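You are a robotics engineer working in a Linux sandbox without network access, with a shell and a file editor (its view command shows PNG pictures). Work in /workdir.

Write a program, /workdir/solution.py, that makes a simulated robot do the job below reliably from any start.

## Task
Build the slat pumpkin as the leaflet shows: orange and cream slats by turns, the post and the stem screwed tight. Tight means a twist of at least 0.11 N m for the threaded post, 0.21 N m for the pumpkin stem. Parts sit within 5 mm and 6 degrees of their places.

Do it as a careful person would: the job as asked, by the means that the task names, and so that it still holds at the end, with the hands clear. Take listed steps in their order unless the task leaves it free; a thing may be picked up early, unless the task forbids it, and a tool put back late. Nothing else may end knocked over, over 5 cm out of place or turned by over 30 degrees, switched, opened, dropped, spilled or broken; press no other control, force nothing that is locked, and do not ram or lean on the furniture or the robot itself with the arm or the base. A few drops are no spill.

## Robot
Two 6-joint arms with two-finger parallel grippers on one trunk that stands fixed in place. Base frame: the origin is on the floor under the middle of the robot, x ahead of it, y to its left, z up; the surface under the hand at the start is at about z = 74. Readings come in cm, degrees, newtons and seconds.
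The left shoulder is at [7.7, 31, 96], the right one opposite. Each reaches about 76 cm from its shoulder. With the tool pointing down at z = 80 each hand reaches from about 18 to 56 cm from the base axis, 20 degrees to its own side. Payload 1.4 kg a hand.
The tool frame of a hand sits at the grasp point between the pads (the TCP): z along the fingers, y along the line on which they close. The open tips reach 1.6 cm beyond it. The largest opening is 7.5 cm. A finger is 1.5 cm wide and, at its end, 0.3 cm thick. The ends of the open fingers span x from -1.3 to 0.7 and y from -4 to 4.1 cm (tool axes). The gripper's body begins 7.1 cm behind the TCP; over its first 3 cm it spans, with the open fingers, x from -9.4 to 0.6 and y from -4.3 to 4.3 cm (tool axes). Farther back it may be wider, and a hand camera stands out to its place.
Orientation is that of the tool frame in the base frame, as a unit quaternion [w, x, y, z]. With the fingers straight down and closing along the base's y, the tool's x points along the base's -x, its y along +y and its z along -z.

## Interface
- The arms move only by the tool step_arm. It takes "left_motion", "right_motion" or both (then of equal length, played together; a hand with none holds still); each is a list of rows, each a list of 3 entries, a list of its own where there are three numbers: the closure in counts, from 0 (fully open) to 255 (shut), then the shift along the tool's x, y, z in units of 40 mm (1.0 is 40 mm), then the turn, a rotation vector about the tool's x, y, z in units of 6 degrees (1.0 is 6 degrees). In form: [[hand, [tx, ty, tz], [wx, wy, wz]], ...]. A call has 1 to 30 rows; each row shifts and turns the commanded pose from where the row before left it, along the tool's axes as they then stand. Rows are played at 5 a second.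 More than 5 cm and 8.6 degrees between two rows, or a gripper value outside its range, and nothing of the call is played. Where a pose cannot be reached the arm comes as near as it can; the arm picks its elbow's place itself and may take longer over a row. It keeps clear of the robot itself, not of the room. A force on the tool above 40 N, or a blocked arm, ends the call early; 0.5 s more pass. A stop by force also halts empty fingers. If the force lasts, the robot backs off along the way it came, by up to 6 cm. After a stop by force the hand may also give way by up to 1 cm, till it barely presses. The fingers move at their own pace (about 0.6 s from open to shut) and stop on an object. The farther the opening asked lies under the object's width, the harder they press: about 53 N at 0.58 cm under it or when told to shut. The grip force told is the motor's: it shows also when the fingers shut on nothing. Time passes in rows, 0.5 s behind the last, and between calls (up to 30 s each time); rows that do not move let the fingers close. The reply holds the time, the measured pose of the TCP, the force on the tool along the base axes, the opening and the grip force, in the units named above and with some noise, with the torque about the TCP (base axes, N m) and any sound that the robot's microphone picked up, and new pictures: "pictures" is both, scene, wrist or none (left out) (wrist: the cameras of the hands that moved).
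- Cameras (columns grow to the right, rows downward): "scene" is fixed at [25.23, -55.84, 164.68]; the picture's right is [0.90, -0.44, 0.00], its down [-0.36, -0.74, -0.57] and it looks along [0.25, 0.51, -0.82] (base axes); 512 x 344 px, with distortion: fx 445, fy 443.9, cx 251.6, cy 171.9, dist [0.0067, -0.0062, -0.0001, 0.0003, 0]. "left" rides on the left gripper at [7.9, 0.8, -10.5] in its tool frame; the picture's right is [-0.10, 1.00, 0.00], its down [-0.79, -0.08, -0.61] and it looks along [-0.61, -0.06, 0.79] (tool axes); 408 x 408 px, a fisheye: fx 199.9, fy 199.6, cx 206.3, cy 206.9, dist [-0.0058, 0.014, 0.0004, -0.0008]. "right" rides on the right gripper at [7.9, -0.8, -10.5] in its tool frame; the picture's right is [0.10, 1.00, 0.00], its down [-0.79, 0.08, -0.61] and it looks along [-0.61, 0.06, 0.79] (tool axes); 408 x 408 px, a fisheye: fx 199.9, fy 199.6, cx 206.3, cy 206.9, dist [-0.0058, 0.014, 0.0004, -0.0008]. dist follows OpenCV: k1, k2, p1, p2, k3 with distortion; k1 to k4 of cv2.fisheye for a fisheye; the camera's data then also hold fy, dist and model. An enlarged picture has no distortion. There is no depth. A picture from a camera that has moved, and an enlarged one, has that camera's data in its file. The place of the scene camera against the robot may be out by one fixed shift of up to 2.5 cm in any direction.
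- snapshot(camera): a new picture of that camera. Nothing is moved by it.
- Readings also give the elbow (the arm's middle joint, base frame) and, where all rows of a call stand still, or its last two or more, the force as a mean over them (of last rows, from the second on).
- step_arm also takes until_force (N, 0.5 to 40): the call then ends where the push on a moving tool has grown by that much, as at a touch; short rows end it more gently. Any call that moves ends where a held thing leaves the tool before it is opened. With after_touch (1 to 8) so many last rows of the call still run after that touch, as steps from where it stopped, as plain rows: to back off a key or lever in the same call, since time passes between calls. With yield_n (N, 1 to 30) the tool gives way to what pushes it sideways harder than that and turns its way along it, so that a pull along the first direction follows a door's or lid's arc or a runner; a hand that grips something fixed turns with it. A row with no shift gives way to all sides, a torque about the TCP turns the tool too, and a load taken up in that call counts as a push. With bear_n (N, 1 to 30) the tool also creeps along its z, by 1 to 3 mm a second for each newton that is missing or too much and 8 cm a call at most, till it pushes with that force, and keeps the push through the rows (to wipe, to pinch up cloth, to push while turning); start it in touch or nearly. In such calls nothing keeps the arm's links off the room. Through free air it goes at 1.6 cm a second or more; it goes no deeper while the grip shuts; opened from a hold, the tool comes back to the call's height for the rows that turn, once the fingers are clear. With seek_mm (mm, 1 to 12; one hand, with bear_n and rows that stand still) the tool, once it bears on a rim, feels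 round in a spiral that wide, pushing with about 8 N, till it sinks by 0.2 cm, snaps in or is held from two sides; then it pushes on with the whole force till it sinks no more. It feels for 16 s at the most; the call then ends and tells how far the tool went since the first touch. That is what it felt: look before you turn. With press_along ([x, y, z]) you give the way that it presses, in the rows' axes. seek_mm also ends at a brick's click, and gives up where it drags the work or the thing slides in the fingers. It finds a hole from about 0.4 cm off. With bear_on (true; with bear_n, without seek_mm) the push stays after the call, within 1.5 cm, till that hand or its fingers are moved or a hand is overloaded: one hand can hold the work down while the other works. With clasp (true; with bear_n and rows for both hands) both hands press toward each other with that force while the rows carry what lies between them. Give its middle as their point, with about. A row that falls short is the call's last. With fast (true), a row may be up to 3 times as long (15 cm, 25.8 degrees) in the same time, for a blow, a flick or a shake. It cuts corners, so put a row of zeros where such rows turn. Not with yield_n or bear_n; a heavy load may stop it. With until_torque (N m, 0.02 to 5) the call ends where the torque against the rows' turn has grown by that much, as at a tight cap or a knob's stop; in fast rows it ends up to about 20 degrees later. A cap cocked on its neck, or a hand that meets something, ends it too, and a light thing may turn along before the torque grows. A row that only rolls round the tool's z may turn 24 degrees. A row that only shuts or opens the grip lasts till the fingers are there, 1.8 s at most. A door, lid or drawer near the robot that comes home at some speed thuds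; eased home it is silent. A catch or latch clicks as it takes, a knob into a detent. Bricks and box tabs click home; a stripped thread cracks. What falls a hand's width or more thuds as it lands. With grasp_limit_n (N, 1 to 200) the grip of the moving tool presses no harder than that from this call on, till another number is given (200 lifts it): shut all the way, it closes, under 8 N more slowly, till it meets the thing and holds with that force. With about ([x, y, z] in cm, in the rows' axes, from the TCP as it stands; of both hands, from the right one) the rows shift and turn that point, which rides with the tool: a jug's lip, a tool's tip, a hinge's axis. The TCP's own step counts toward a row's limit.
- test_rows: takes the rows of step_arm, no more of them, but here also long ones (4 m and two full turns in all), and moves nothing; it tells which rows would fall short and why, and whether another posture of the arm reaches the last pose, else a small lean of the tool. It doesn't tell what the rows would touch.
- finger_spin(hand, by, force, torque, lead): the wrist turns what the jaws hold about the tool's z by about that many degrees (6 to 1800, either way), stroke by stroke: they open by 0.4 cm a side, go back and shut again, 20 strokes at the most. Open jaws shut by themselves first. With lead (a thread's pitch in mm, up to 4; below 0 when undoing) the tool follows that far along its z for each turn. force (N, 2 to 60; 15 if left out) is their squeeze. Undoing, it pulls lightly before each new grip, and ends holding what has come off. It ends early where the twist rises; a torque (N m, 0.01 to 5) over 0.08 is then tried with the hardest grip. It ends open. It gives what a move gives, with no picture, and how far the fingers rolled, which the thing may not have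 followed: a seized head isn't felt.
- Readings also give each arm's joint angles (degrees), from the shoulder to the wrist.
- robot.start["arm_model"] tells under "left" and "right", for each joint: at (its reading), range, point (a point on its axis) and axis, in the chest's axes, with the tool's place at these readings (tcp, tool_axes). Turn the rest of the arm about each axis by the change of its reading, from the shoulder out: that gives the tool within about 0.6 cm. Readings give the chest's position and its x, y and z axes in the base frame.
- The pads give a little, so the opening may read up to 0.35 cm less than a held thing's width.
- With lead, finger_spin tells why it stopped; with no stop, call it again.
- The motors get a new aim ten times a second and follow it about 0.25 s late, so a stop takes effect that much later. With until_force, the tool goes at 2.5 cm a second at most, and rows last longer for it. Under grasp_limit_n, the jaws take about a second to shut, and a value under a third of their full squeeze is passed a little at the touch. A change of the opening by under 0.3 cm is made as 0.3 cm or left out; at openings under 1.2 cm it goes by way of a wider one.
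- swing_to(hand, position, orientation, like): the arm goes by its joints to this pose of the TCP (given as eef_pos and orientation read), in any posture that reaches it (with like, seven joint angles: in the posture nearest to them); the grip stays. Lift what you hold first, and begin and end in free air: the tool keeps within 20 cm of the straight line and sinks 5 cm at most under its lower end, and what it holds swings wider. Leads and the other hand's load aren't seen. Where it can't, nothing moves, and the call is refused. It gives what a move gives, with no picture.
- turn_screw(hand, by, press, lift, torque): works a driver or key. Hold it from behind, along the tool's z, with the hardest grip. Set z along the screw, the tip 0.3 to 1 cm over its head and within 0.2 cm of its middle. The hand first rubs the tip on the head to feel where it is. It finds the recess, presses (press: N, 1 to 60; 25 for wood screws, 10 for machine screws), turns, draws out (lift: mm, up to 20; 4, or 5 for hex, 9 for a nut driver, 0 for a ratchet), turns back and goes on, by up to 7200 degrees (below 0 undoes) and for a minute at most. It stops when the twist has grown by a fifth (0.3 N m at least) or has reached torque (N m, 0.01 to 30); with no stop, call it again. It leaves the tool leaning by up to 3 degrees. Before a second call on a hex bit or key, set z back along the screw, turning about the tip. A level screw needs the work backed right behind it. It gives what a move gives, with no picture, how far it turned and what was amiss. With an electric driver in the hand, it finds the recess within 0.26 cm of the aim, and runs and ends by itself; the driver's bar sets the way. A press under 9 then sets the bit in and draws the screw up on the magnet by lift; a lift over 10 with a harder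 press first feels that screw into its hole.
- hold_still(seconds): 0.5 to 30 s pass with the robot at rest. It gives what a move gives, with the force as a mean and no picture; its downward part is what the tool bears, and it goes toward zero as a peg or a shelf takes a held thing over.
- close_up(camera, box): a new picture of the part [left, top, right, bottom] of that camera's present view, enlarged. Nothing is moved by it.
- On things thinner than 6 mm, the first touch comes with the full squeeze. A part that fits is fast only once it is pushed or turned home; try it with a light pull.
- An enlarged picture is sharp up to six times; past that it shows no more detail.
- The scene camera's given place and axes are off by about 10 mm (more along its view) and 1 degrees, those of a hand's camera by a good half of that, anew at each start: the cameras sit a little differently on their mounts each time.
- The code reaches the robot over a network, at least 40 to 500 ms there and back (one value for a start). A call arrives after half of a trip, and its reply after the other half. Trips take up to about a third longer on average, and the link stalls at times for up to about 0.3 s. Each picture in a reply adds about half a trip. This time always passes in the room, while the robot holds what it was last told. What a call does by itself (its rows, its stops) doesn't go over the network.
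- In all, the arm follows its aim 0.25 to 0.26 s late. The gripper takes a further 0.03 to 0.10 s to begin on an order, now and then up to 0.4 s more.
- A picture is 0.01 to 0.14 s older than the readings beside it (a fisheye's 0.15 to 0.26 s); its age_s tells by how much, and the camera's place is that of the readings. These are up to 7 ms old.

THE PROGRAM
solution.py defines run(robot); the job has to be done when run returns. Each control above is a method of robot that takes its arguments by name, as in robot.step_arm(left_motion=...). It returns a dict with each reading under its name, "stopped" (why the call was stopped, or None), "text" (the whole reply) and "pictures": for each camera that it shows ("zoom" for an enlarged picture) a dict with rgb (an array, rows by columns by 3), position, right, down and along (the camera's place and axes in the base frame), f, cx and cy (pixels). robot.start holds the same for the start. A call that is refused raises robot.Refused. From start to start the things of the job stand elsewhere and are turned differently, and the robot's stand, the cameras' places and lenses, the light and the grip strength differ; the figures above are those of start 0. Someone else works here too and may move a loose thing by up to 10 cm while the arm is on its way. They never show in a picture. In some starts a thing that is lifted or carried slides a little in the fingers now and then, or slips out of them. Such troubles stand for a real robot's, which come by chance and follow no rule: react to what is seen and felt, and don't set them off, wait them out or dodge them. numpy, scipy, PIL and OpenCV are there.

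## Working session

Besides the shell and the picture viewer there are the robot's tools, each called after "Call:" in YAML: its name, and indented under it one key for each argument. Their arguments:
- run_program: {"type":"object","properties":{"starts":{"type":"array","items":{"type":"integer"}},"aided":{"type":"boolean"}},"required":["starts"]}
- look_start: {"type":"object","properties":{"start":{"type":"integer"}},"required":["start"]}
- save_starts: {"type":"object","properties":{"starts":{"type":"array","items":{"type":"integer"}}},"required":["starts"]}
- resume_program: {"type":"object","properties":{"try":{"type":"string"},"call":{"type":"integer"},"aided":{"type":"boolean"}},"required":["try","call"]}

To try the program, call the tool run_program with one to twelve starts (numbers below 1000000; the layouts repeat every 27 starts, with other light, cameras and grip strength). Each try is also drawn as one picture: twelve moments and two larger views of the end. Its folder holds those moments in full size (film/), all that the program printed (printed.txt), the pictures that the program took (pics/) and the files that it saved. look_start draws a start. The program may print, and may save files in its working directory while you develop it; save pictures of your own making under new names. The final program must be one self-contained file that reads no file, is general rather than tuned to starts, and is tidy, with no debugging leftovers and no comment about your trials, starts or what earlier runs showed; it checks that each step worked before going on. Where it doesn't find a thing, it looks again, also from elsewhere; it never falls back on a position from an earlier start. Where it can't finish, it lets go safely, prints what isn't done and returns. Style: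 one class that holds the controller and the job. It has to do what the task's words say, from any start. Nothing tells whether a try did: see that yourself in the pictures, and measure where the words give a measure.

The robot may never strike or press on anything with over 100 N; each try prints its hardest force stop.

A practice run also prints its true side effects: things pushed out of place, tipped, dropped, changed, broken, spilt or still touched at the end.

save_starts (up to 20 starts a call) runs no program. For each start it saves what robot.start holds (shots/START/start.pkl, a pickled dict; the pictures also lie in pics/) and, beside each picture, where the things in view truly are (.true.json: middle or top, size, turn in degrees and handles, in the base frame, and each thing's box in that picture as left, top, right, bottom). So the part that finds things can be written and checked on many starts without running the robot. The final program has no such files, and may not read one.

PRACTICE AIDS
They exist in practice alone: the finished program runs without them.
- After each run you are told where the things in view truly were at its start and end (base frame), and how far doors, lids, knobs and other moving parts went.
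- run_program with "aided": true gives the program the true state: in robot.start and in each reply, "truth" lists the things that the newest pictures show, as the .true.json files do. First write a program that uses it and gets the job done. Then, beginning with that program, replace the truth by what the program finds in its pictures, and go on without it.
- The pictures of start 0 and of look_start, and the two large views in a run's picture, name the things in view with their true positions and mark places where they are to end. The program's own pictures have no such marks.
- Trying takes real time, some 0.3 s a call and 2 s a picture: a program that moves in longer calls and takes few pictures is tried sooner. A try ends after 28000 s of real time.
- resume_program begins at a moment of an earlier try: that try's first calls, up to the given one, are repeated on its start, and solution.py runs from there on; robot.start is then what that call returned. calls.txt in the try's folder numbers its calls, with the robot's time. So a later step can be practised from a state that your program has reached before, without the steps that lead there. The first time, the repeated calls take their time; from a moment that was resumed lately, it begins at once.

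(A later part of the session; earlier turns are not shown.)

```bash
cd /workdir/dev && cat b_core.py
```

```text
class PumpkinBuilder:
    """The controller of both arms, and the job."""

    def __init__(self, robot):
        self.robot = robot
        self.reading = robot.start
        self.left, self.right = self.make_arm('left', 1), self.make_arm('right', -1)
        self.disc = None        # the disc's pose, at the middle of its top
        self.disc_stays = []    # x, y and yaw of each place where the disc has been seen at rest
        self.sightings = []
        self.busy = None        # the arm that is not parked
        self.post_set = self.cap_set = False
        self.load = None        # the edges of what the busy hand holds, in the tool's frame
        self.racked = []        # the slats that wait in the racks
        self.filled = {}        # the colour of the slat in each filled slot

    # ---- The arms ----

    def make_arm(self, name, side):
        start = self.robot.start
        model, chest = start['arm_model'][name], np.array(start['chest position'], float)
        axes = np.array(model['axis'], float)[JOINTS]
        rest_pose = frame(chest + model['tcp'], Rotation.from_matrix(np.array(model['tool_axes']).T).as_matrix())
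        lens = make_view(start['pictures'][name])
        mount = frame(np.array(CAMERA_PLACE) * [1, side, 1], rest_pose[:3, :3].T @ lens.pose[:3, :3])
        arm = SimpleNamespace(
            name=name, side=side, rest=np.array(model['at'], float)[JOINTS], rest_pose=rest_pose,
            axes=axes / np.linalg.norm(axes, axis=1, keepdims=True), points=chest + np.array(model['point'])[JOINTS],
            limits=np.array(model['range'], float)[JOINTS].T, lens=lens, drawn_mount=mount, mount=mount,
            offsets=np.zeros(6), foot=np.zeros(3), errors=np.zeros(15), finger_sights=[], way=np.zeros(6), closure=0)
        arm.motors = arm.rest.copy()
        arm.aim = arm.rest.copy()
        arm.ahead = angles_for(arm, tool_pose([37, 30 * side, 88], 0, 0), [0, 25, 85, 55, 90, 0])
        return arm

    def call(self, control, **arguments):
        reply = getattr(self.robot, control)(**arguments)
        if 'left_eef_pos' in reply:
            self.reading = reply
            for arm in (self.left, self.right):
                arm.motors = self.read_motors(arm)
        return reply

    def read_motors(self, arm):
        """The motor angles, refined by the finer reading of the tool's pose."""
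        angles = np.array(self.reading[arm.name + '_joint angles'], float)[JOINTS]
        w, x, y, z = self.reading[arm.name + '_orientation']
        read = frame(self.reading[arm.name + '_eef_pos'], Rotation.from_quat([x, y, z, w]).as_matrix())
        pose, jacobian = tool_at(arm, angles, True)
        weights = np.array([1, 1, 1, 0.2, 0.2, 0.2]) / 0.015
        system = np.vstack([jacobian * weights[:, None], np.eye(6) / 0.04])
        return angles + np.linalg.lstsq(system, np.r_[gap(pose, read) * weights, np.zeros(6)], rcond=None)[0]

    def width(self, arm):
        return self.reading[arm.name + '_width']

    def bent(self, arm):
        """The links' angles but for the joints' constant offsets."""
        return arm.motors + droop(arm, arm.motors) - SLACK * arm.way

    def hand(self, arm):
        """Where the tool truly is."""
        return shifted(tool_at(arm, self.bent(arm) + arm.offsets), arm.foot)

    def motors_for(self, arm, pose, margin=1.5):
        """The motor angles that truly bring the tool to this pose, or None."""
        swing = heading(pose[:3, 3] - arm.points[0])
        roll = wrap(heading(pose[:3, :3] @ [-1, 0, 1]) - swing)
        links = angles_for(arm, shifted(pose, -arm.foot), [-arm.side * swing, 25, 85, 55, 90, arm.side * roll])
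        if links is None:
            return None
        motors = links - droop(arm, links) - arm.offsets
        inside = (motors > arm.limits[0] + margin).all() and (motors < arm.limits[1] - margin).all()
        return motors if inside and motors[2] > 12 * margin else None

    def within_reach(self, arm, pose, pivot=None, margin=2.0):
        """The pose itself or, leaning away from the shoulder about the pivot, the nearest one in reach."""
        pivot = pose[:3, 3] if pivot is None else pivot
        axis = np.cross(outward(heading(pose[:3, 3] - arm.points[0])), UP)
        for lean in range(0, 61, 2):
            leaning = turned(pose, axis * lean, pivot)
            if self.motors_for(arm, leaning, margin) is not None:
                return leaning
        raise RuntimeError(f'the {arm.name} arm does not reach {np.round(pose[:3, 3], 1)}')

    def drawn_in(self, arm, pose):
        """The pose itself or the nearest one in reach on the way to the shoulder."""
        for distance in range(25):
            nearer = shifted(pose, -distance * outward(self.facing(arm, pose[:3, 3])))
            if self.motors_for(arm, nearer, 2.5) is not None:
                return nearer
        return self.within_reach(arm, pose)

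    def least_pitch(self, arm, pose_at, pitches):
        """The first of these pitches for which the arm reaches with ease; for a steep one, barely."""
        for pitch in pitches:
            if self.motors_for(arm, pose_at(pitch), 3.5 if pitch < 42 else 2.2) is not None:
                return pitch
        return None

    def play(self, arm, aims, rest=0, **options):
        """Sends the arm's aim through these motor angles, a row for each."""
        poses = [tool_at(arm, aim) for aim in [arm.aim] + list(aims)]
        rows = []
        for here, there in zip(poses, poses[1:]):
            step = inverse(here) @ there
            rows.append([arm.closure, (step[:3, 3] / 4).tolist(), (turn_vector(step) / 6).tolist()])
        rows += [[arm.closure, [0, 0, 0], [0, 0, 0]]] * rest
        for first in range(0, len(rows), 30):
            before = arm.motors
            reply = self.call('step_arm', **{arm.name + '_motion': rows[first:first + 30]}, **options)
            if reply['stopped'] or 'out of reach' in reply['text']:
                moved = np.abs(arm.motors - before) > 0.15
                arm.way = np.where(moved, np.sign(arm.motors - before), arm.way)
                arm.aim = arm.motors.copy()
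                return reply
        if len(aims):
            arm.aim = np.array(aims[-1])
        return reply

    def follow(self, arm, goals, pace=2.5, rest=1, lead=0.0, **options):
        """Takes the motors through these angles, aiming ahead of each by its friction and by lead."""
        aims, here, last_aim = [], arm.motors, arm.aim
        for goal in goals:
            change = gap(tool_at(arm, here), tool_at(arm, goal))
            count = int(np.ceil(max(length(change[:3]) / pace, length(change[3:]) / 6.0,
                                    np.abs(goal - here).max() / 7.0, 1e-3)))
            moving = np.abs(goal - here) > 0.04
            arm.way = np.where(moving, np.sign(goal - here), arm.way)
            for k in range(1, count + 1):
                aim = here + (goal - here) * k / count + arm.way * FRICTION + lead
                change = gap(tool_at(arm, last_aim), tool_at(arm, aim))
                parts = int(np.ceil(max(length(change[:3]) / 4.5, length(change[3:]) / 8.0, 1e-3)))
                aims += [last_aim + (aim - last_aim) * n / parts for n in range(1, parts + 1)]
                last_aim = aim
            here = goal
        return self.play(arm, aims, rest, **options)

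    def need_motors(self, arm, pose):
        motors = self.motors_for(arm, pose)
        if motors is None:
            raise RuntimeError(f'the {arm.name} arm does not reach {np.round(pose[:3, 3], 1)}')
        return motors

    def swing(self, arm, *poses, **options):
        """Goes through these poses by the joints."""
        return self.follow(arm, [self.need_motors(arm, pose) for pose in poses], **options)

    def glide(self, arm, *poses, pace=1.5, start=None, **options):
        """Goes through these poses on straight lines, leaning where the arm's reach asks for it."""
        here, path = self.hand(arm) if start is None else start, []
        for pose in poses:
            change = gap(here, pose)
            count = int(np.ceil(max(length(change[:3]) / pace, length(change[3:]) / 5.5, 1e-3)))
            for k in range(1, count + 1):
                part = change * k / count
                path.append(self.within_reach(arm, frame(here[:3, 3] + part[:3], turn(part[3:]) @ here[:3, :3])))
            here = pose
        return self.swing(arm, *path, pace=1.2 * pace, **options)

    def land(self, arm, high, low, pace=0.3):
        """Goes by way of one pose to another, making up for what the tool was off at the first."""
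        self.glide(arm, high, pace=1.0)
        self.reckon_aim(arm, 1.0)
        self.glide(arm, low, pace=pace)

    @staticmethod
    def reckon_aim(arm, share):
        """After a move through free air, corrects the aim on record by how far the motors trail it."""
        arm.aim = arm.aim + share * (arm.motors + arm.way * FRICTION - arm.aim)

    def peck(self, arm, pose, rise, sink):
        """Lifts the tool over this pose and lowers it straight down past it."""
        top = shifted(pose, rise * UP)
        self.glide(arm, top, pace=0.7, rest=0)
        self.glide(arm, shifted(pose, -sink * UP), start=top, pace=0.3)

    def lift(self, arm, height, pace=1.2):
        self.glide(arm, shifted(self.hand(arm), height * UP), pace=pace, rest=0)

    def travel(self, arm, pose):
        """Goes to this pose over all that stands on the table; the other hand gets out of the way first."""
        if self.busy not in (None, arm):
            self.park(self.busy)
        self.busy = arm
        here, pose = self.hand(arm), self.drawn_in(arm, pose)
        high = HIGH if self.load is None else max(HIGH, CLEAR + self.hang(here))
        start, end = (self.drawn_in(arm, shifted(low, max(0, high - low[2, 3]) * UP)) for low in (here, pose))
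        if here[2, 3] < high - 1.5:
            self.glide(arm, start, pace=2.5, rest=0)
        if pose[2, 3] < high - 1.5:
            self.swing(arm, end, pace=3.5, rest=0)
            self.glide(arm, pose, start=end, pace=2.5, rest=2)
        else:
            self.swing(arm, pose, pace=3.5, rest=2)
        self.reckon_aim(arm, 0.5)

    def hang(self, hand):
        """How far the load hangs below the TCP."""
        return -(self.load[:, 0] @ hand[2, :3]).min()

    def park(self, arm):
        self.travel(arm, self.park_pose(arm))
        self.busy = None

    def push_lead(self, arm, point, force):
        """How far the aim has to lead the motors for this point of the tool to push with this force."""
        pose, jacobian = tool_at(arm, arm.motors, True)
        motion = np.degrees(jacobian[:3]).T + np.cross(jacobian[3:].T, pose[:3, :3] @ point)
        return motion @ force / 100 / STIFFNESS

    def ease(self, arm, aim, rows=3, **options):
        """Brings the aim evenly to these motor angles."""
        return self.play(arm, [arm.aim + (aim - arm.aim) * (k + 1) / rows for k in range(rows)], rest=1, **options)

    def set_fingers(self, arm, width):
        """Opens to this width, or shuts (0). Gives the width reached."""
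        arm.closure = closure_for(width)
        self.play(arm, [], rest=1)
        self.play(arm, [], rest=2)
        return self.width(arm)

    # ---- The cameras and their calibration ----

    def camera(self, arm):
        return self.hand(arm) @ arm.mount

    def close_up(self, arm, points, border=10):
        """An enlarged picture, from this hand, of the part that shows these points."""
        arm.lens.pose = self.camera(arm)
        pixels = project(arm.lens, points)
        size = np.array(arm.lens.rgb.shape[1::-1])
        low = np.clip(pixels.min(0) - border, 0, size - 40)
        high = np.clip(pixels.max(0) + border, low + 40, size)
        reply = self.call('close_up', camera=arm.name, box=[int(v) for v in (*low, *high)])
        view = make_view(reply['pictures']['zoom'], self.camera(arm))
        hand, half = self.hand(arm), self.width(arm) / 2
        for side in (1, -1):
            cover(view, carry(hand, [[x, side * (half + y), z] for x, y, z in FINGER_HULL]))
        cover(view, carry(hand, [[x, y, -6.5] for x in (-9, 1) for y in (-5, 5)]))
        return view

    def sight_fingers(self, arm):
        """Notes where the open fingers' ends show in the hand's camera."""
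        view = make_view(self.call('close_up', camera=arm.name, box=[136, 160, 276, 300])['pictures']['zoom'])
        ends = finger_ends(view)
        if ends is None:
            return False
        flat = (ends - view.centre) / view.focal
        sight = self.width(arm), flat
        if np.abs(self.finger_misses(arm.drawn_mount, *sight)).max() > 1.8:
            return False
        arm.finger_sights.append(sight)
        return True

    @staticmethod
    def finger_misses(mount, width, flat):
        x, beyond, z = FINGER_END
        local = carry(inverse(mount), [[x, side * (width / 2 + beyond), z] for side in (-1, 1)])
        return ((local[:, :2] / local[:, 2:] - flat) * local[:, 2:]).ravel()

    def sight_disc(self, arm, doubt=2.5):
        """Measures the disc's pose by its slots, as this hand's camera sees it. None if it is not there."""
        middle = self.disc[:3, 3]
        view = self.close_up(arm, circle(middle, 5.5 + doubt), 4)
        score, pose = find_slots(view, middle, doubt + 1.0)
        if score < 0.2:
            return None
        pose, share, doubts = fit_outline(view, slot_edges(range(10)), pose, [3, 3, 3, 8, 8, 8],
                                          (0.45, 0.3, 0.2, 0.12, 0.12), dark=True)
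        if share < 0.45:
            return None
        self.sightings.append(SimpleNamespace(
            arm=arm, angles=self.bent(arm), seen=inverse(view.pose) @ pose, stay=len(self.disc_stays) - 1,
            noise=np.hypot(0.4 * doubts, [0.05, 0.05, 0.08, 0.13, 0.13, 0.08])))
        return pose

    def disc_moved(self, pose):
        """Begins a new stay of the disc, at about this pose."""
        self.disc = pose
        self.disc_stays.append(np.r_[pose[:2, 3], heading(pose[:3, 0])])

    @staticmethod
    def apply_errors(arm, errors):
        """The tool's reading is nearly true straight ahead; the arm's foot makes up for the offsets there."""
        arm.errors, arm.offsets, arm.mount = errors, errors[:6], nudged(arm.drawn_mount, errors[6:12])
        arm.foot = errors[12:] + tool_at(arm, arm.ahead)[:3, 3] - tool_at(arm, arm.ahead + arm.offsets)[:3, 3]

    @staticmethod
    def sighted_pose(sighting):
        arm = sighting.arm
        return shifted(tool_at(arm, sighting.angles + arm.offsets), arm.foot) @ arm.mount @ sighting.seen

    def calibrate(self):
        """Fits joint offsets, camera mounts and the disc's places to all that has been sighted."""
        arms = (self.left, self.right)
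        usual = np.tile([0.6, 0.8, 1.0, 3.0, 1.5, 2.5, 0.5, 0.5, 0.9, 0.7, 0.7, 0.7, 0.3, 0.3, 0.2], 2)
        stays = np.array(self.disc_stays).reshape(-1, 3)
        for index, sighting in {s.stay: s for s in self.sightings}.items():
            stays[index, 2] += wrap(heading(self.sighted_pose(sighting)[:3, 0]) - stays[index, 2], 36)

        def misses(values):
            parts = [values[:30] / usual, (values[30:] - stays.ravel()) / 30]
            for arm, errors in zip(arms, values[:30].reshape(2, 15)):
                self.apply_errors(arm, errors)
                parts += [self.finger_misses(arm.mount, *sight) / 0.015 for sight in arm.finger_sights]
            for sighting in self.sightings:
                x, y, yaw = values[30 + 3 * sighting.stay:][:3]
                seen = self.sighted_pose(sighting)
                parts.append(np.r_[seen[:3, 3] - [x, y, DISC_TOP], np.degrees(seen[:2, 2]),
                                   wrap(heading(seen[:3, 0]) - yaw, 36)] / sighting.noise)
            return np.concatenate(parts)

        values = np.r_[self.left.errors, self.right.errors, stays.ravel()]
        weights = np.ones(len(misses(values)))
        for _ in range(3):
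            values = least_squares(lambda v: misses(v) * weights, values, method='lm', max_nfev=4 * len(values)).x
            weights = (1 + (misses(values) / 3) ** 2) ** -0.5
        self.disc_stays = list(values[30:].reshape(-1, 3))
        if self.disc_stays:
            x, y, yaw = self.disc_stays[-1]
            self.disc = upright([x, y, DISC_TOP], yaw)
        return misses(values)

    # ---- Places for the hands ----

    def park_pose(self, arm):
        return tool_pose([26, 38 * arm.side, 99], 0, 15)

    def viewing_pose(self, arm, place, yaw, pitch, height, dip=22.0):
        """A pose at this height from which the camera sees the place clear of the fingers."""
        pose = tool_pose([0, 0, height], yaw, pitch)
        eye = carry(pose, CAMERA_PLACE)
        slope = np.tan(np.radians(pitch + 37.6 - dip))
        spot = eye + (eye[2] - place[2]) * slope * outward(yaw)
        return shifted(pose, (place - spot) * [1, 1, 0])

    def facing(self, arm, place):
        return heading(place - arm.points[0])
```

```bash
cd /workdir/dev && cat c_disc.py d_parts.py
```

```text
    # ---- Step 1: the disc ----

    def ready_hands(self):
        """Parks both hands, after a look at their fingers against the bare table."""
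        for arm in (self.left, self.right):
            for x, y, yaw in ((25, 25, -50), (28, 22, -20), (26, 18, -70)):
                self.travel(arm, tool_pose([x, y * arm.side, 88], yaw * arm.side, 0))
                if self.sight_fingers(arm):
                    break
        self.calibrate()

    def find_disc(self):
        """Searches the table for the disc and measures its place. Gives the hand that is nearer to it."""
        for x, y, yaw in ((49, -1, 0), (49, 1, 0), (36, 10, 0), (36, -10, 0), (60, 8, -20), (60, -8, 20)):
            arm, middle = self.left if y > 0 else self.right, np.array([x, y, DISC_TOP])
            self.travel(arm, self.viewing_pose(arm, middle, yaw, 15, 103))
            score, pose = find_slots(self.close_up(arm, circle(middle, 21), 0), middle, 15, step=0.16)
            if score < 0.15 or pose[0, 3] > TABLE_END - DISC_RADIUS:
                continue
            self.disc_moved(pose)
            arm = self.left if pose[1, 3] > 0 else self.right
            for pitch, height, doubt in ((25, 99, 6), (30, 90, 3)):
                place = self.disc[:3, 3]
                self.travel(arm, self.viewing_pose(arm, place, self.facing(arm, place), pitch, height))
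                if self.sight_disc(arm, doubt) is None:
                    break
                self.calibrate()
            else:
                return arm
        raise RuntimeError('the disc was not found')

    def drag_disc(self, arm):
        """Takes the disc by its stud and slides it to the work spot. Gives whether it got hold of it."""
        stud, yaw = self.disc[:3, 3] + 0.2 * UP, self.facing(arm, self.disc[:3, 3])

        def grip(pitch, up=0.0):
            end = stud + 0.25 * outward(yaw) + up * UP
            return tool_pose(end - tool_pose([0, 0, 0], yaw, pitch)[:3, :3] @ FINGER_END * 1, yaw, pitch)

        pitch = self.least_pitch(arm, lambda pitch: grip(pitch, 4), range(16, 56, 2))
        if pitch is None:
            raise RuntimeError('the disc is out of reach')
        arm.closure = closure_for(3.2)
        self.glide(arm, grip(pitch, 5), rest=0)
        self.land(arm, grip(pitch, 2), grip(pitch), pace=0.5)
        gripped = 0.35 < self.set_fingers(arm, 0) < 1.2
        if gripped:
            hand, start = self.hand(arm), self.disc
            goal = upright(WORK_SPOT, heading(start[:3, 0]) + wrap(WORK_YAW - heading(start[:3, 0]), 36))
            straight = np.clip(start[0, 3] - 42, 0, 6)
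            self.glide(arm, shifted(hand, [-straight, 0, 0]), goal @ inverse(start) @ hand, pace=1.0, rest=3)
            self.disc_moved(upright([*(self.hand(arm) @ inverse(hand) @ start)[:2, 3], DISC_TOP], WORK_YAW))
        self.set_fingers(arm, 3.2)
        self.lift(arm, 4)
        arm.closure = closure_for(7.5)
        return gripped

    def sight_disc_all_round(self, arm):
        """Sights the disc from postures like those in which the hand will work. Gives whether it is there."""
        facing = self.facing(arm, WORK_SPOT)
        views = ((-45, 20, 97), (0, 30, 88), (-50, 10, 90), (-100, 12, 93), (10, 5, 87), (60, 15, 89), (100, 12, 92))
        for index, (swerve, pitch, height) in enumerate(views):
            pose = self.viewing_pose(arm, self.disc[:3, 3], facing + swerve * arm.side, pitch, height)
            if index:
                self.swing(arm, self.within_reach(arm, pose), rest=2, pace=3.5)
                self.sight_disc(arm, 2.0)
                continue
            self.travel(arm, pose)
            if self.sight_disc(arm, 6.0) is None:
                return False
            self.calibrate()
        return length(self.disc[:3, 3] - WORK_SPOT) < 2.5

    def place_disc(self):
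        """Slides the disc to the work spot and calibrates both arms on it."""
        self.ready_hands()
        for _ in range(5):
            arm = self.find_disc()
            other = self.left if arm is self.right else self.right
            if self.drag_disc(arm) and self.sight_disc_all_round(arm) and self.sight_disc_all_round(other):
                self.calibrate()
                return
        raise RuntimeError('the disc did not come to the work spot')

    def sight_slots(self, view, doubt, yaw_doubt=9):
        """Measures the disc's pose by its empty slots and its rim. None if it is not near its last place."""
        for slot in self.filled:
            cover(view, carry(self.slot_pose(slot), SLAT_EDGES[:, 0]))
        if self.post_set:
            cover(view, carry(self.disc, POST_EDGES[:, 0]))
        slots = slot_edges([slot for slot in range(10) if slot not in self.filled])
        edges = np.vstack([slots, DISC_EDGES])
        poses = poses_about(self.disc, doubt, doubt, yaw_doubt)
        guess = poses[outline_scores(view, edges, poses, 0.12).argmax()]
        guess = fit_outline(view, edges, guess, [1, 1, 0.2, 0.4, 0.4, 5], (0.25, 0.15))[0]
        pose, share, _ = fit_outline(view, slots, guess, [0.3, 0.3, 0.1, 0.3, 0.3, 1], (0.15, 0.1), dark=True)
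        if share < 0.5:
            return None
        yaw = heading(pose[:3, 0])
        self.disc = upright([*pose[:2, 3], DISC_TOP], yaw if self.filled else WORK_YAW + wrap(yaw - WORK_YAW, 36))
        return pose @ upright([0, 0, 0], heading(self.disc[:3, 0]) - yaw)

    def sight_top(self, view, doubt, yaw_doubt=9):
        """Measures the disc's pose by the top of the pumpkin. None if it is not near its last place."""
        edges = np.vstack([moved_edges(CAP_SEAT, CAP_EDGES), STUD_EDGES[STUD_EDGES[:, 0, 2] > 14.2]] if self.cap_set
                          else [SHOULDER_EDGES, STUD_EDGES])
        poses = poses_about(self.disc, doubt, doubt, yaw_doubt)
        guess = poses[outline_scores(view, edges, poses, 0.12).argmax()]
        pose, share, _ = fit_outline(view, edges, guess, [0.5, 0.5, 0.2, 0.4, 0.4, 3], (0.25, 0.15, 0.1),
                                     pivot=(0, 0, POST_LENGTH))
        if share < 0.4:
            return None
        self.disc = upright([*carry(pose, [0, 0, POST_LENGTH])[:2], DISC_TOP], heading(pose[:3, 0]))
        return pose

    def sight_work(self, view, doubt, yaw_doubt=9):
        """Measures the disc's pose by what shows best at this stage."""
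        pose = (self.sight_top if len(self.filled) == 10 else self.sight_slots)(view, doubt, yaw_doubt)
        if pose is None:
            raise RuntimeError('disc lost')
        return pose

    def work_points(self):
        """Points round what shows the disc's pose best at this stage."""
        if len(self.filled) == 10:
            return circle(self.disc[:3, 3] + 12.5 * UP, 7.5)
        return circle(self.disc[:3, 3], DISC_RADIUS + 1)

    # ---- Fetching the loose parts ----

    def sight_part(self, arm, part, pose, doubt):
        """Measures a standing part near this pose, from where the hand is. None if it is not there."""
        corners = carry(pose, part.shown[::5, 0])
        view = self.close_up(arm, np.vstack([corners + doubt * outward(yaw) for yaw in range(0, 360, 90)]), 4)
        return locate(view, part, pose[:3, 3], doubt)

    def find(self, part, places):
        """Searches the table round these places, and confirms what it finds by a nearer look."""
        for x, y in places:
            arm, middle = self.left if y > 0 else self.right, np.array([x, y, TABLE + part.grip / 2])
            self.travel(arm, self.viewing_pose(arm, middle, self.facing(arm, middle), 25, 103))
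            view = self.close_up(arm, np.vstack([circle(middle + z * UP, 17) for z in (-3, 6)]), 0)
            pose = locate(view, part, middle, 14)
            if pose is not None:
                pose = self.sight_part(arm, part, pose, 2.0)
            if pose is not None:
                return pose
        raise RuntimeError(f'the {part.name} was not found')

    def plan_grip(self, part, pose, steepest):
        """The hand, yaw and pitch that suit a standing part best, or None."""
        place, plans = carry(pose, [0, 0, part.grip + 2]), []
        for arm in (self.left, self.right):
            for swerve in range(-80, 81, 5) if part is CAP else [0]:
                yaw = self.facing(arm, place) + swerve
                askew = abs(wrap(yaw - heading(pose[:3, 0]), 180)) if part is CAP else 0
                pitches = range(16, steepest + 1, 2) if askew <= 26 else []
                pitch = self.least_pitch(arm, lambda pitch: tool_pose(place, yaw, pitch), pitches)
                if pitch is not None:
                    plans.append((pitch + 0.3 * askew + 0.05 * abs(swerve), arm, yaw, pitch))
        return min(plans, key=lambda plan: plan[0])[1:] if plans else None

    def grip_part(self, part, pose, arm, yaw, pitch):
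        """Shuts the fingers on a standing part. Gives its pose in the tool's frame, or None."""
        def grip(up=0.0):
            return tool_pose(carry(pose, [0, 0, part.grip + up]), yaw, pitch)

        arm.closure = closure_for(7.5)
        self.travel(arm, shifted(grip(5.5), -3 * outward(yaw)))
        pose = self.sight_part(arm, part, pose, 2.0)
        if pose is None:
            return None
        arm.closure = closure_for(part.opening)
        self.glide(arm, grip(4.8), pace=1.2, rest=0)
        self.land(arm, grip(2.5), grip(), pace=0.6)
        if abs(self.set_fingers(arm, 0) - part.width) > 0.45:
            self.set_fingers(arm, part.opening)
            self.lift(arm, 5)
            return None
        held = inverse(self.hand(arm)) @ upright(pose[:3, 3], heading(pose[:3, 0]) if part is CAP else yaw)
        return shifted(held, [0, -carry(held, [0, 0, part.grip])[1], 0])

    def pull_cap(self, pose):
        """Draws the cap nearer with two fingertips on its top."""
        arm = self.left if pose[1, 3] > 0 else self.right
        yaw = self.facing(arm, pose[:3, 3])

        def touch(pitch, up):
            end = carry(pose, [0, 0, CAP_HEIGHT + up]) - 0.6 * outward(yaw)
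            return tool_pose(end - tool_pose([0, 0, 0], yaw, pitch)[:3, :3] @ FINGER_END, yaw, pitch)

        pitch = self.least_pitch(arm, lambda pitch: touch(pitch, 2), range(20, 56, 2))
        if pitch is None:
            raise RuntimeError('the cap is out of reach')
        arm.closure = closure_for(2.0)
        self.travel(arm, shifted(touch(pitch, 5), -3 * outward(yaw)))
        pose = self.sight_part(arm, CAP, pose, 2.0)
        if pose is not None:
            self.land(arm, touch(pitch, 1.5), touch(pitch, -0.7))
            self.glide(arm, shifted(touch(pitch, -0.7), -6 * outward(yaw)), start=touch(pitch, -0.7), pace=0.6)
            self.lift(arm, 4)

    def fetch(self, part, places):
        """Finds a part and lifts it. Gives the hand and the part's pose in the tool's frame."""
        for _ in range(7):
            pose = self.find(part, places)
            places = [pose[:2, 3], *places]
            plan = self.plan_grip(part, pose, 40 if part is CAP else 56)
            if plan is None and part is CAP:
                self.pull_cap(pose)
                continue
            if plan is None:
                raise RuntimeError(f'the {part.name} is out of reach')
            arm, held = plan[0], self.grip_part(part, pose, *plan)
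            if held is not None:
                self.lift(arm, 3.5, pace=0.7)
                if self.holds(arm):
                    self.load = moved_edges(held, part.edges)
                    return arm, held
        raise RuntimeError(f'the {part.name} could not be picked up')

    def holds(self, arm):
        return self.width(arm) > 0.25

    def release(self, arm, opening):
        """Stops pushing, then opens the fingers."""
        self.ease(arm, arm.motors, 2)
        self.set_fingers(arm, opening)
        self.load = None

    def sight_held(self, view, arm, part, held):
        """Measures how the part lies in the fingers."""
        hand, pivot = self.hand(arm), carry(held, [0, 0, part.grip])
        marks = np.arange(-0.9, 0.91, 0.15)
        slides = np.array([(x, z, lean) for x in marks for z in marks for lean in range(-9, 10, 3)])
        poses = np.array([hand @ shifted(turned(held, [0, lean, 0], pivot), [x, 0, z]) for x, z, lean in slides])
        guess = poses[(outline_scores(view, part.edges, poses, 0.1) - np.abs(slides) @ [0.02, 0.02, 0.002]).argmax()]
        if part is CAP:
            poses = poses_about(guess, 0.2, 0.2, 12, yaw_step=2)
            guess = poses[outline_scores(view, part.edges, poses, 0.1).argmax()]
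        pose, share, _ = fit_outline(view, part.edges, guess, [0.3, 0.3, 0.3, 2, 2, 4], (0.25, 0.15, 0.1, 0.08),
                                     pivot=(0, 0, part.grip))
        return inverse(hand) @ pose if share > 0.4 else held

    # ---- Steps 2, 5 and 6: the parts that go on a stud ----

    def sight_mating(self, arm, part, held):
        """Measures the held part and the free stud in one picture.

        Gives the part's pose in the tool's frame, and the place of its foot when it just touches the stud.
        """
        if not self.holds(arm):
            raise RuntimeError(f'the {part.name} slipped out')
        view = self.close_up(arm, np.vstack([self.work_points(), carry(self.hand(arm) @ held, part.edges[:, 0])]), 6)
        held = self.sight_held(view, arm, part, held)
        cover(view, carry(self.hand(arm) @ held, part.edges[:, 0]))
        return held, carry(self.sight_work(view, 1.6), [0, 0, (STUD_TIP if self.post_set else LOWER_STUD) - part.mouth])

    def set_on_stud(self, arm, part, held, yaw):
        """Pecks at the free stud with the held part, turned to this yaw, till it is seen to have sunk onto it.

        Gives the part's pose in the tool's frame.
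        """
        height = STUD_TIP if self.post_set else LOWER_STUD
        self.glide(arm, upright(carry(self.disc, [0, 0, height + 1.5]), yaw) @ inverse(held), rest=2)
        self.reckon_aim(arm, 0.5)
        (held, seat), bias = self.sight_mating(arm, part, held), np.zeros(3)
        for distance, way in 2 * PECKS:
            aimed = seat + distance * outward(way)
            self.peck(arm, upright(aimed + bias, yaw) @ inverse(held), 1.3, 0.8)
            bias += 0.8 * (aimed - carry(self.hand(arm) @ held, [0, 0, 0])) * [1, 1, 0]
            held, seat = self.sight_mating(arm, part, held)
            miss = carry(self.hand(arm) @ held, [0, 0, 0]) - seat
            if miss[2] < -0.4 and length(miss[:2]) < 0.45:
                return held
            if miss[2] < -0.2:
                self.lift(arm, 0.6 - miss[2], pace=0.5)
        raise RuntimeError(f'the {part.name} did not go onto its stud')

    def start_thread(self, arm, part, held):
        """Sets the held part on its stud and turns it on far enough to stand by itself."""
        facing = self.facing(arm, self.disc[:3, 3])
        height = STUD_TIP if self.post_set else LOWER_STUD
        over = upright(carry(self.disc, [0, 0, height + 3]), facing + 55) @ inverse(held)
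        if part is POST:
            self.glide(arm, over, pace=2.0, rest=0)
        else:
            self.travel(arm, over)
        held = self.set_on_stud(arm, part, held, facing + 55)
        foot = carry(self.hand(arm) @ held, [0, 0, 0]) - 0.5 * UP
        self.glide(arm, *[upright(foot, facing + yaw) @ inverse(held) for yaw in range(50, -66, -5)])
        self.release(arm, part.opening)
        self.lift(arm, 5.5)

    def twist(self, arm, height, span, press):
        """Takes the part on the disc's axis at this height and turns it clockwise, pressing it down.

        The disc is kept at the work spot meanwhile. Gives the twists felt on the way, in N m.
        """
        place = carry(self.disc, [0, 0, height])
        start = self.facing(arm, place) + 90
        self.glide(arm, tool_pose(place, start - 90, 0), tool_pose(place, start - 12, 0), rest=0)
        self.land(arm, tool_pose(place, start - 8, 0), tool_pose(place, start, 0))
        self.set_fingers(arm, 0)
        if not self.holds(arm):
            raise RuntimeError('nothing to turn')
        held = inverse(self.hand(arm)) @ upright(place, start)
        pull = (WORK_SPOT - place) * [1, 1, 0]
        pull *= span / 180 / max(1.0, length(pull))
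        poses = [upright(place - press * UP + pull * part, start - span * part) @ inverse(held)
                 for part in np.linspace(0, 1, 1 + int(np.ceil(span / 60)))]
        self.glide(arm, poses[0])
        twists = []
        for here, there in zip(poses, poses[1:]):
            self.glide(arm, there, start=here)
            twists.append(self.reading[arm.name + '_moment'][2])
        self.disc = upright([*carry(self.hand(arm) @ held, [0, 0, 0])[:2], DISC_TOP], heading(self.disc[:3, 0]))
        return twists

    def screw_tight(self, arm, part, height, wanted):
        """Turns the part on, stroke by stroke, till it takes the disc along with this twist."""
        facing = self.facing(arm, self.disc[:3, 3])
        opening, press = part.width + 2.0, 0.6
        arm.closure = closure_for(opening)
        self.glide(arm, tool_pose(carry(self.disc, [0, 0, height + 5.5]), facing - 30, 0), rest=2)
        for stroke in range(18):
            view = self.close_up(arm, self.work_points(), 2)
            if part is STEM:
                cover(view, carry(self.disc, STEM_EDGES[:, 0] + 14.2 * UP))
            self.sight_work(view, 1.2, 90 if part is STEM else 18)
            if stroke == 0:
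                self.glide(arm, tool_pose(carry(self.disc, [0, 0, height + 3]), facing - 30, 0),
                           tool_pose(carry(self.disc, [0, 0, height]), facing - 30, 0), pace=0.8, rest=0)
            twists = self.twist(arm, height, 180, press)
            self.release(arm, opening)
            if min(twists[-2:]) > wanted:
                return
            if twists[-1] > 0.13:
                press = min(press + 1.0, 3.6)
        raise RuntimeError(f'the {part.name} did not get tight')

    def fit_post(self):
        """Step 2: screws the post onto the disc's stud, and turns the disc so that all slots can be reached."""
        self.survey_racks()
        inner = min((slat.pose for slat in self.racked if slat.arm is self.left), key=lambda pose: pose[1, 3])
        arm, held = self.fetch(POST, [(62, inner[1, 3] + 3), (62, inner[1, 3] - 10), (66, inner[1, 3] + 14)])
        hand = self.hand(arm)
        foot = carry(hand @ held, [0, 0, 0])
        lane = inner[1, 3] - 7
        way = [(foot[0], foot[1]), (min(foot[0], inner[0, 3] + 14), lane + 1), (inner[0, 3] - 3, lane - 1)]
        self.glide(arm, *[shifted(hand, [x, y, 81.5] - foot) for x, y in way], rest=0)
        self.start_thread(arm, POST, held)
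        self.post_set = True
        self.screw_tight(arm, POST, 12.6, 0.2)
        for _ in range(3):
            self.sight_work(self.close_up(arm, self.work_points(), 2), 1.4, 18)
            askew = heading(self.disc[:3, 0]) - WORK_YAW
            if abs(askew) < 4:
                break
            self.twist(arm, 12.6, askew % 36 + 1.5, 0.6)
            self.release(arm, POST.width + 2.0)
        self.lift(arm, 6)

    def fit_cap(self):
        """Step 5: sets the leaf cap over the slats' horns, with its leaves in line with two slats."""
        arm, held = self.fetch(CAP, [(62, -22), (62, -3), (56, -36), (62, 16), (46, -20), (46, 2)])
        hand = self.hand(arm)
        yaw = self.facing(arm, self.disc[:3, 3]) + heading((hand @ held)[:3, 0]) - heading(hand[:3, 2] - hand[:3, 0])
        yaw += wrap(heading(self.disc[:3, 0]) - yaw, 36)
        self.travel(arm, upright(carry(self.disc, [0, 0, STUD_TIP + 3]), yaw) @ inverse(held))
        held = self.set_on_stud(arm, CAP, held, yaw)
        yaw += wrap(heading(self.disc[:3, 0]) - yaw, 36)
        foot = carry(self.hand(arm) @ held, [0, 0, 0])
        self.glide(arm, upright([*foot[:2], DISC_TOP + CAP_SEAT[2, 3] - 1.0], yaw) @ inverse(held), pace=0.3)
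        self.release(arm, 6.8)
        self.lift(arm, 4.5)
        self.disc, self.cap_set = upright(self.disc[:3, 3], yaw), True
        self.glide(arm, self.viewing_pose(arm, carry(self.disc, [0, 0, 14]), self.facing(arm, foot), 20, 99), rest=2)
        pose = self.sight_work(self.close_up(arm, self.work_points(), 4), 1.4)
        if pose[2, 3] > DISC_TOP + 0.45:
            raise RuntimeError('the cap does not sit')

    def fit_stem(self):
        """Step 6: screws the stem onto the post."""
        arm, held = self.fetch(STEM, [(61, 9), (62, -8), (62, 26), (46, 8), (62, -26), (46, -12)])
        self.start_thread(arm, STEM, held)
        self.screw_tight(arm, STEM, 14.2 + 3.7, 0.33)
        self.lift(arm, 4.5)
```

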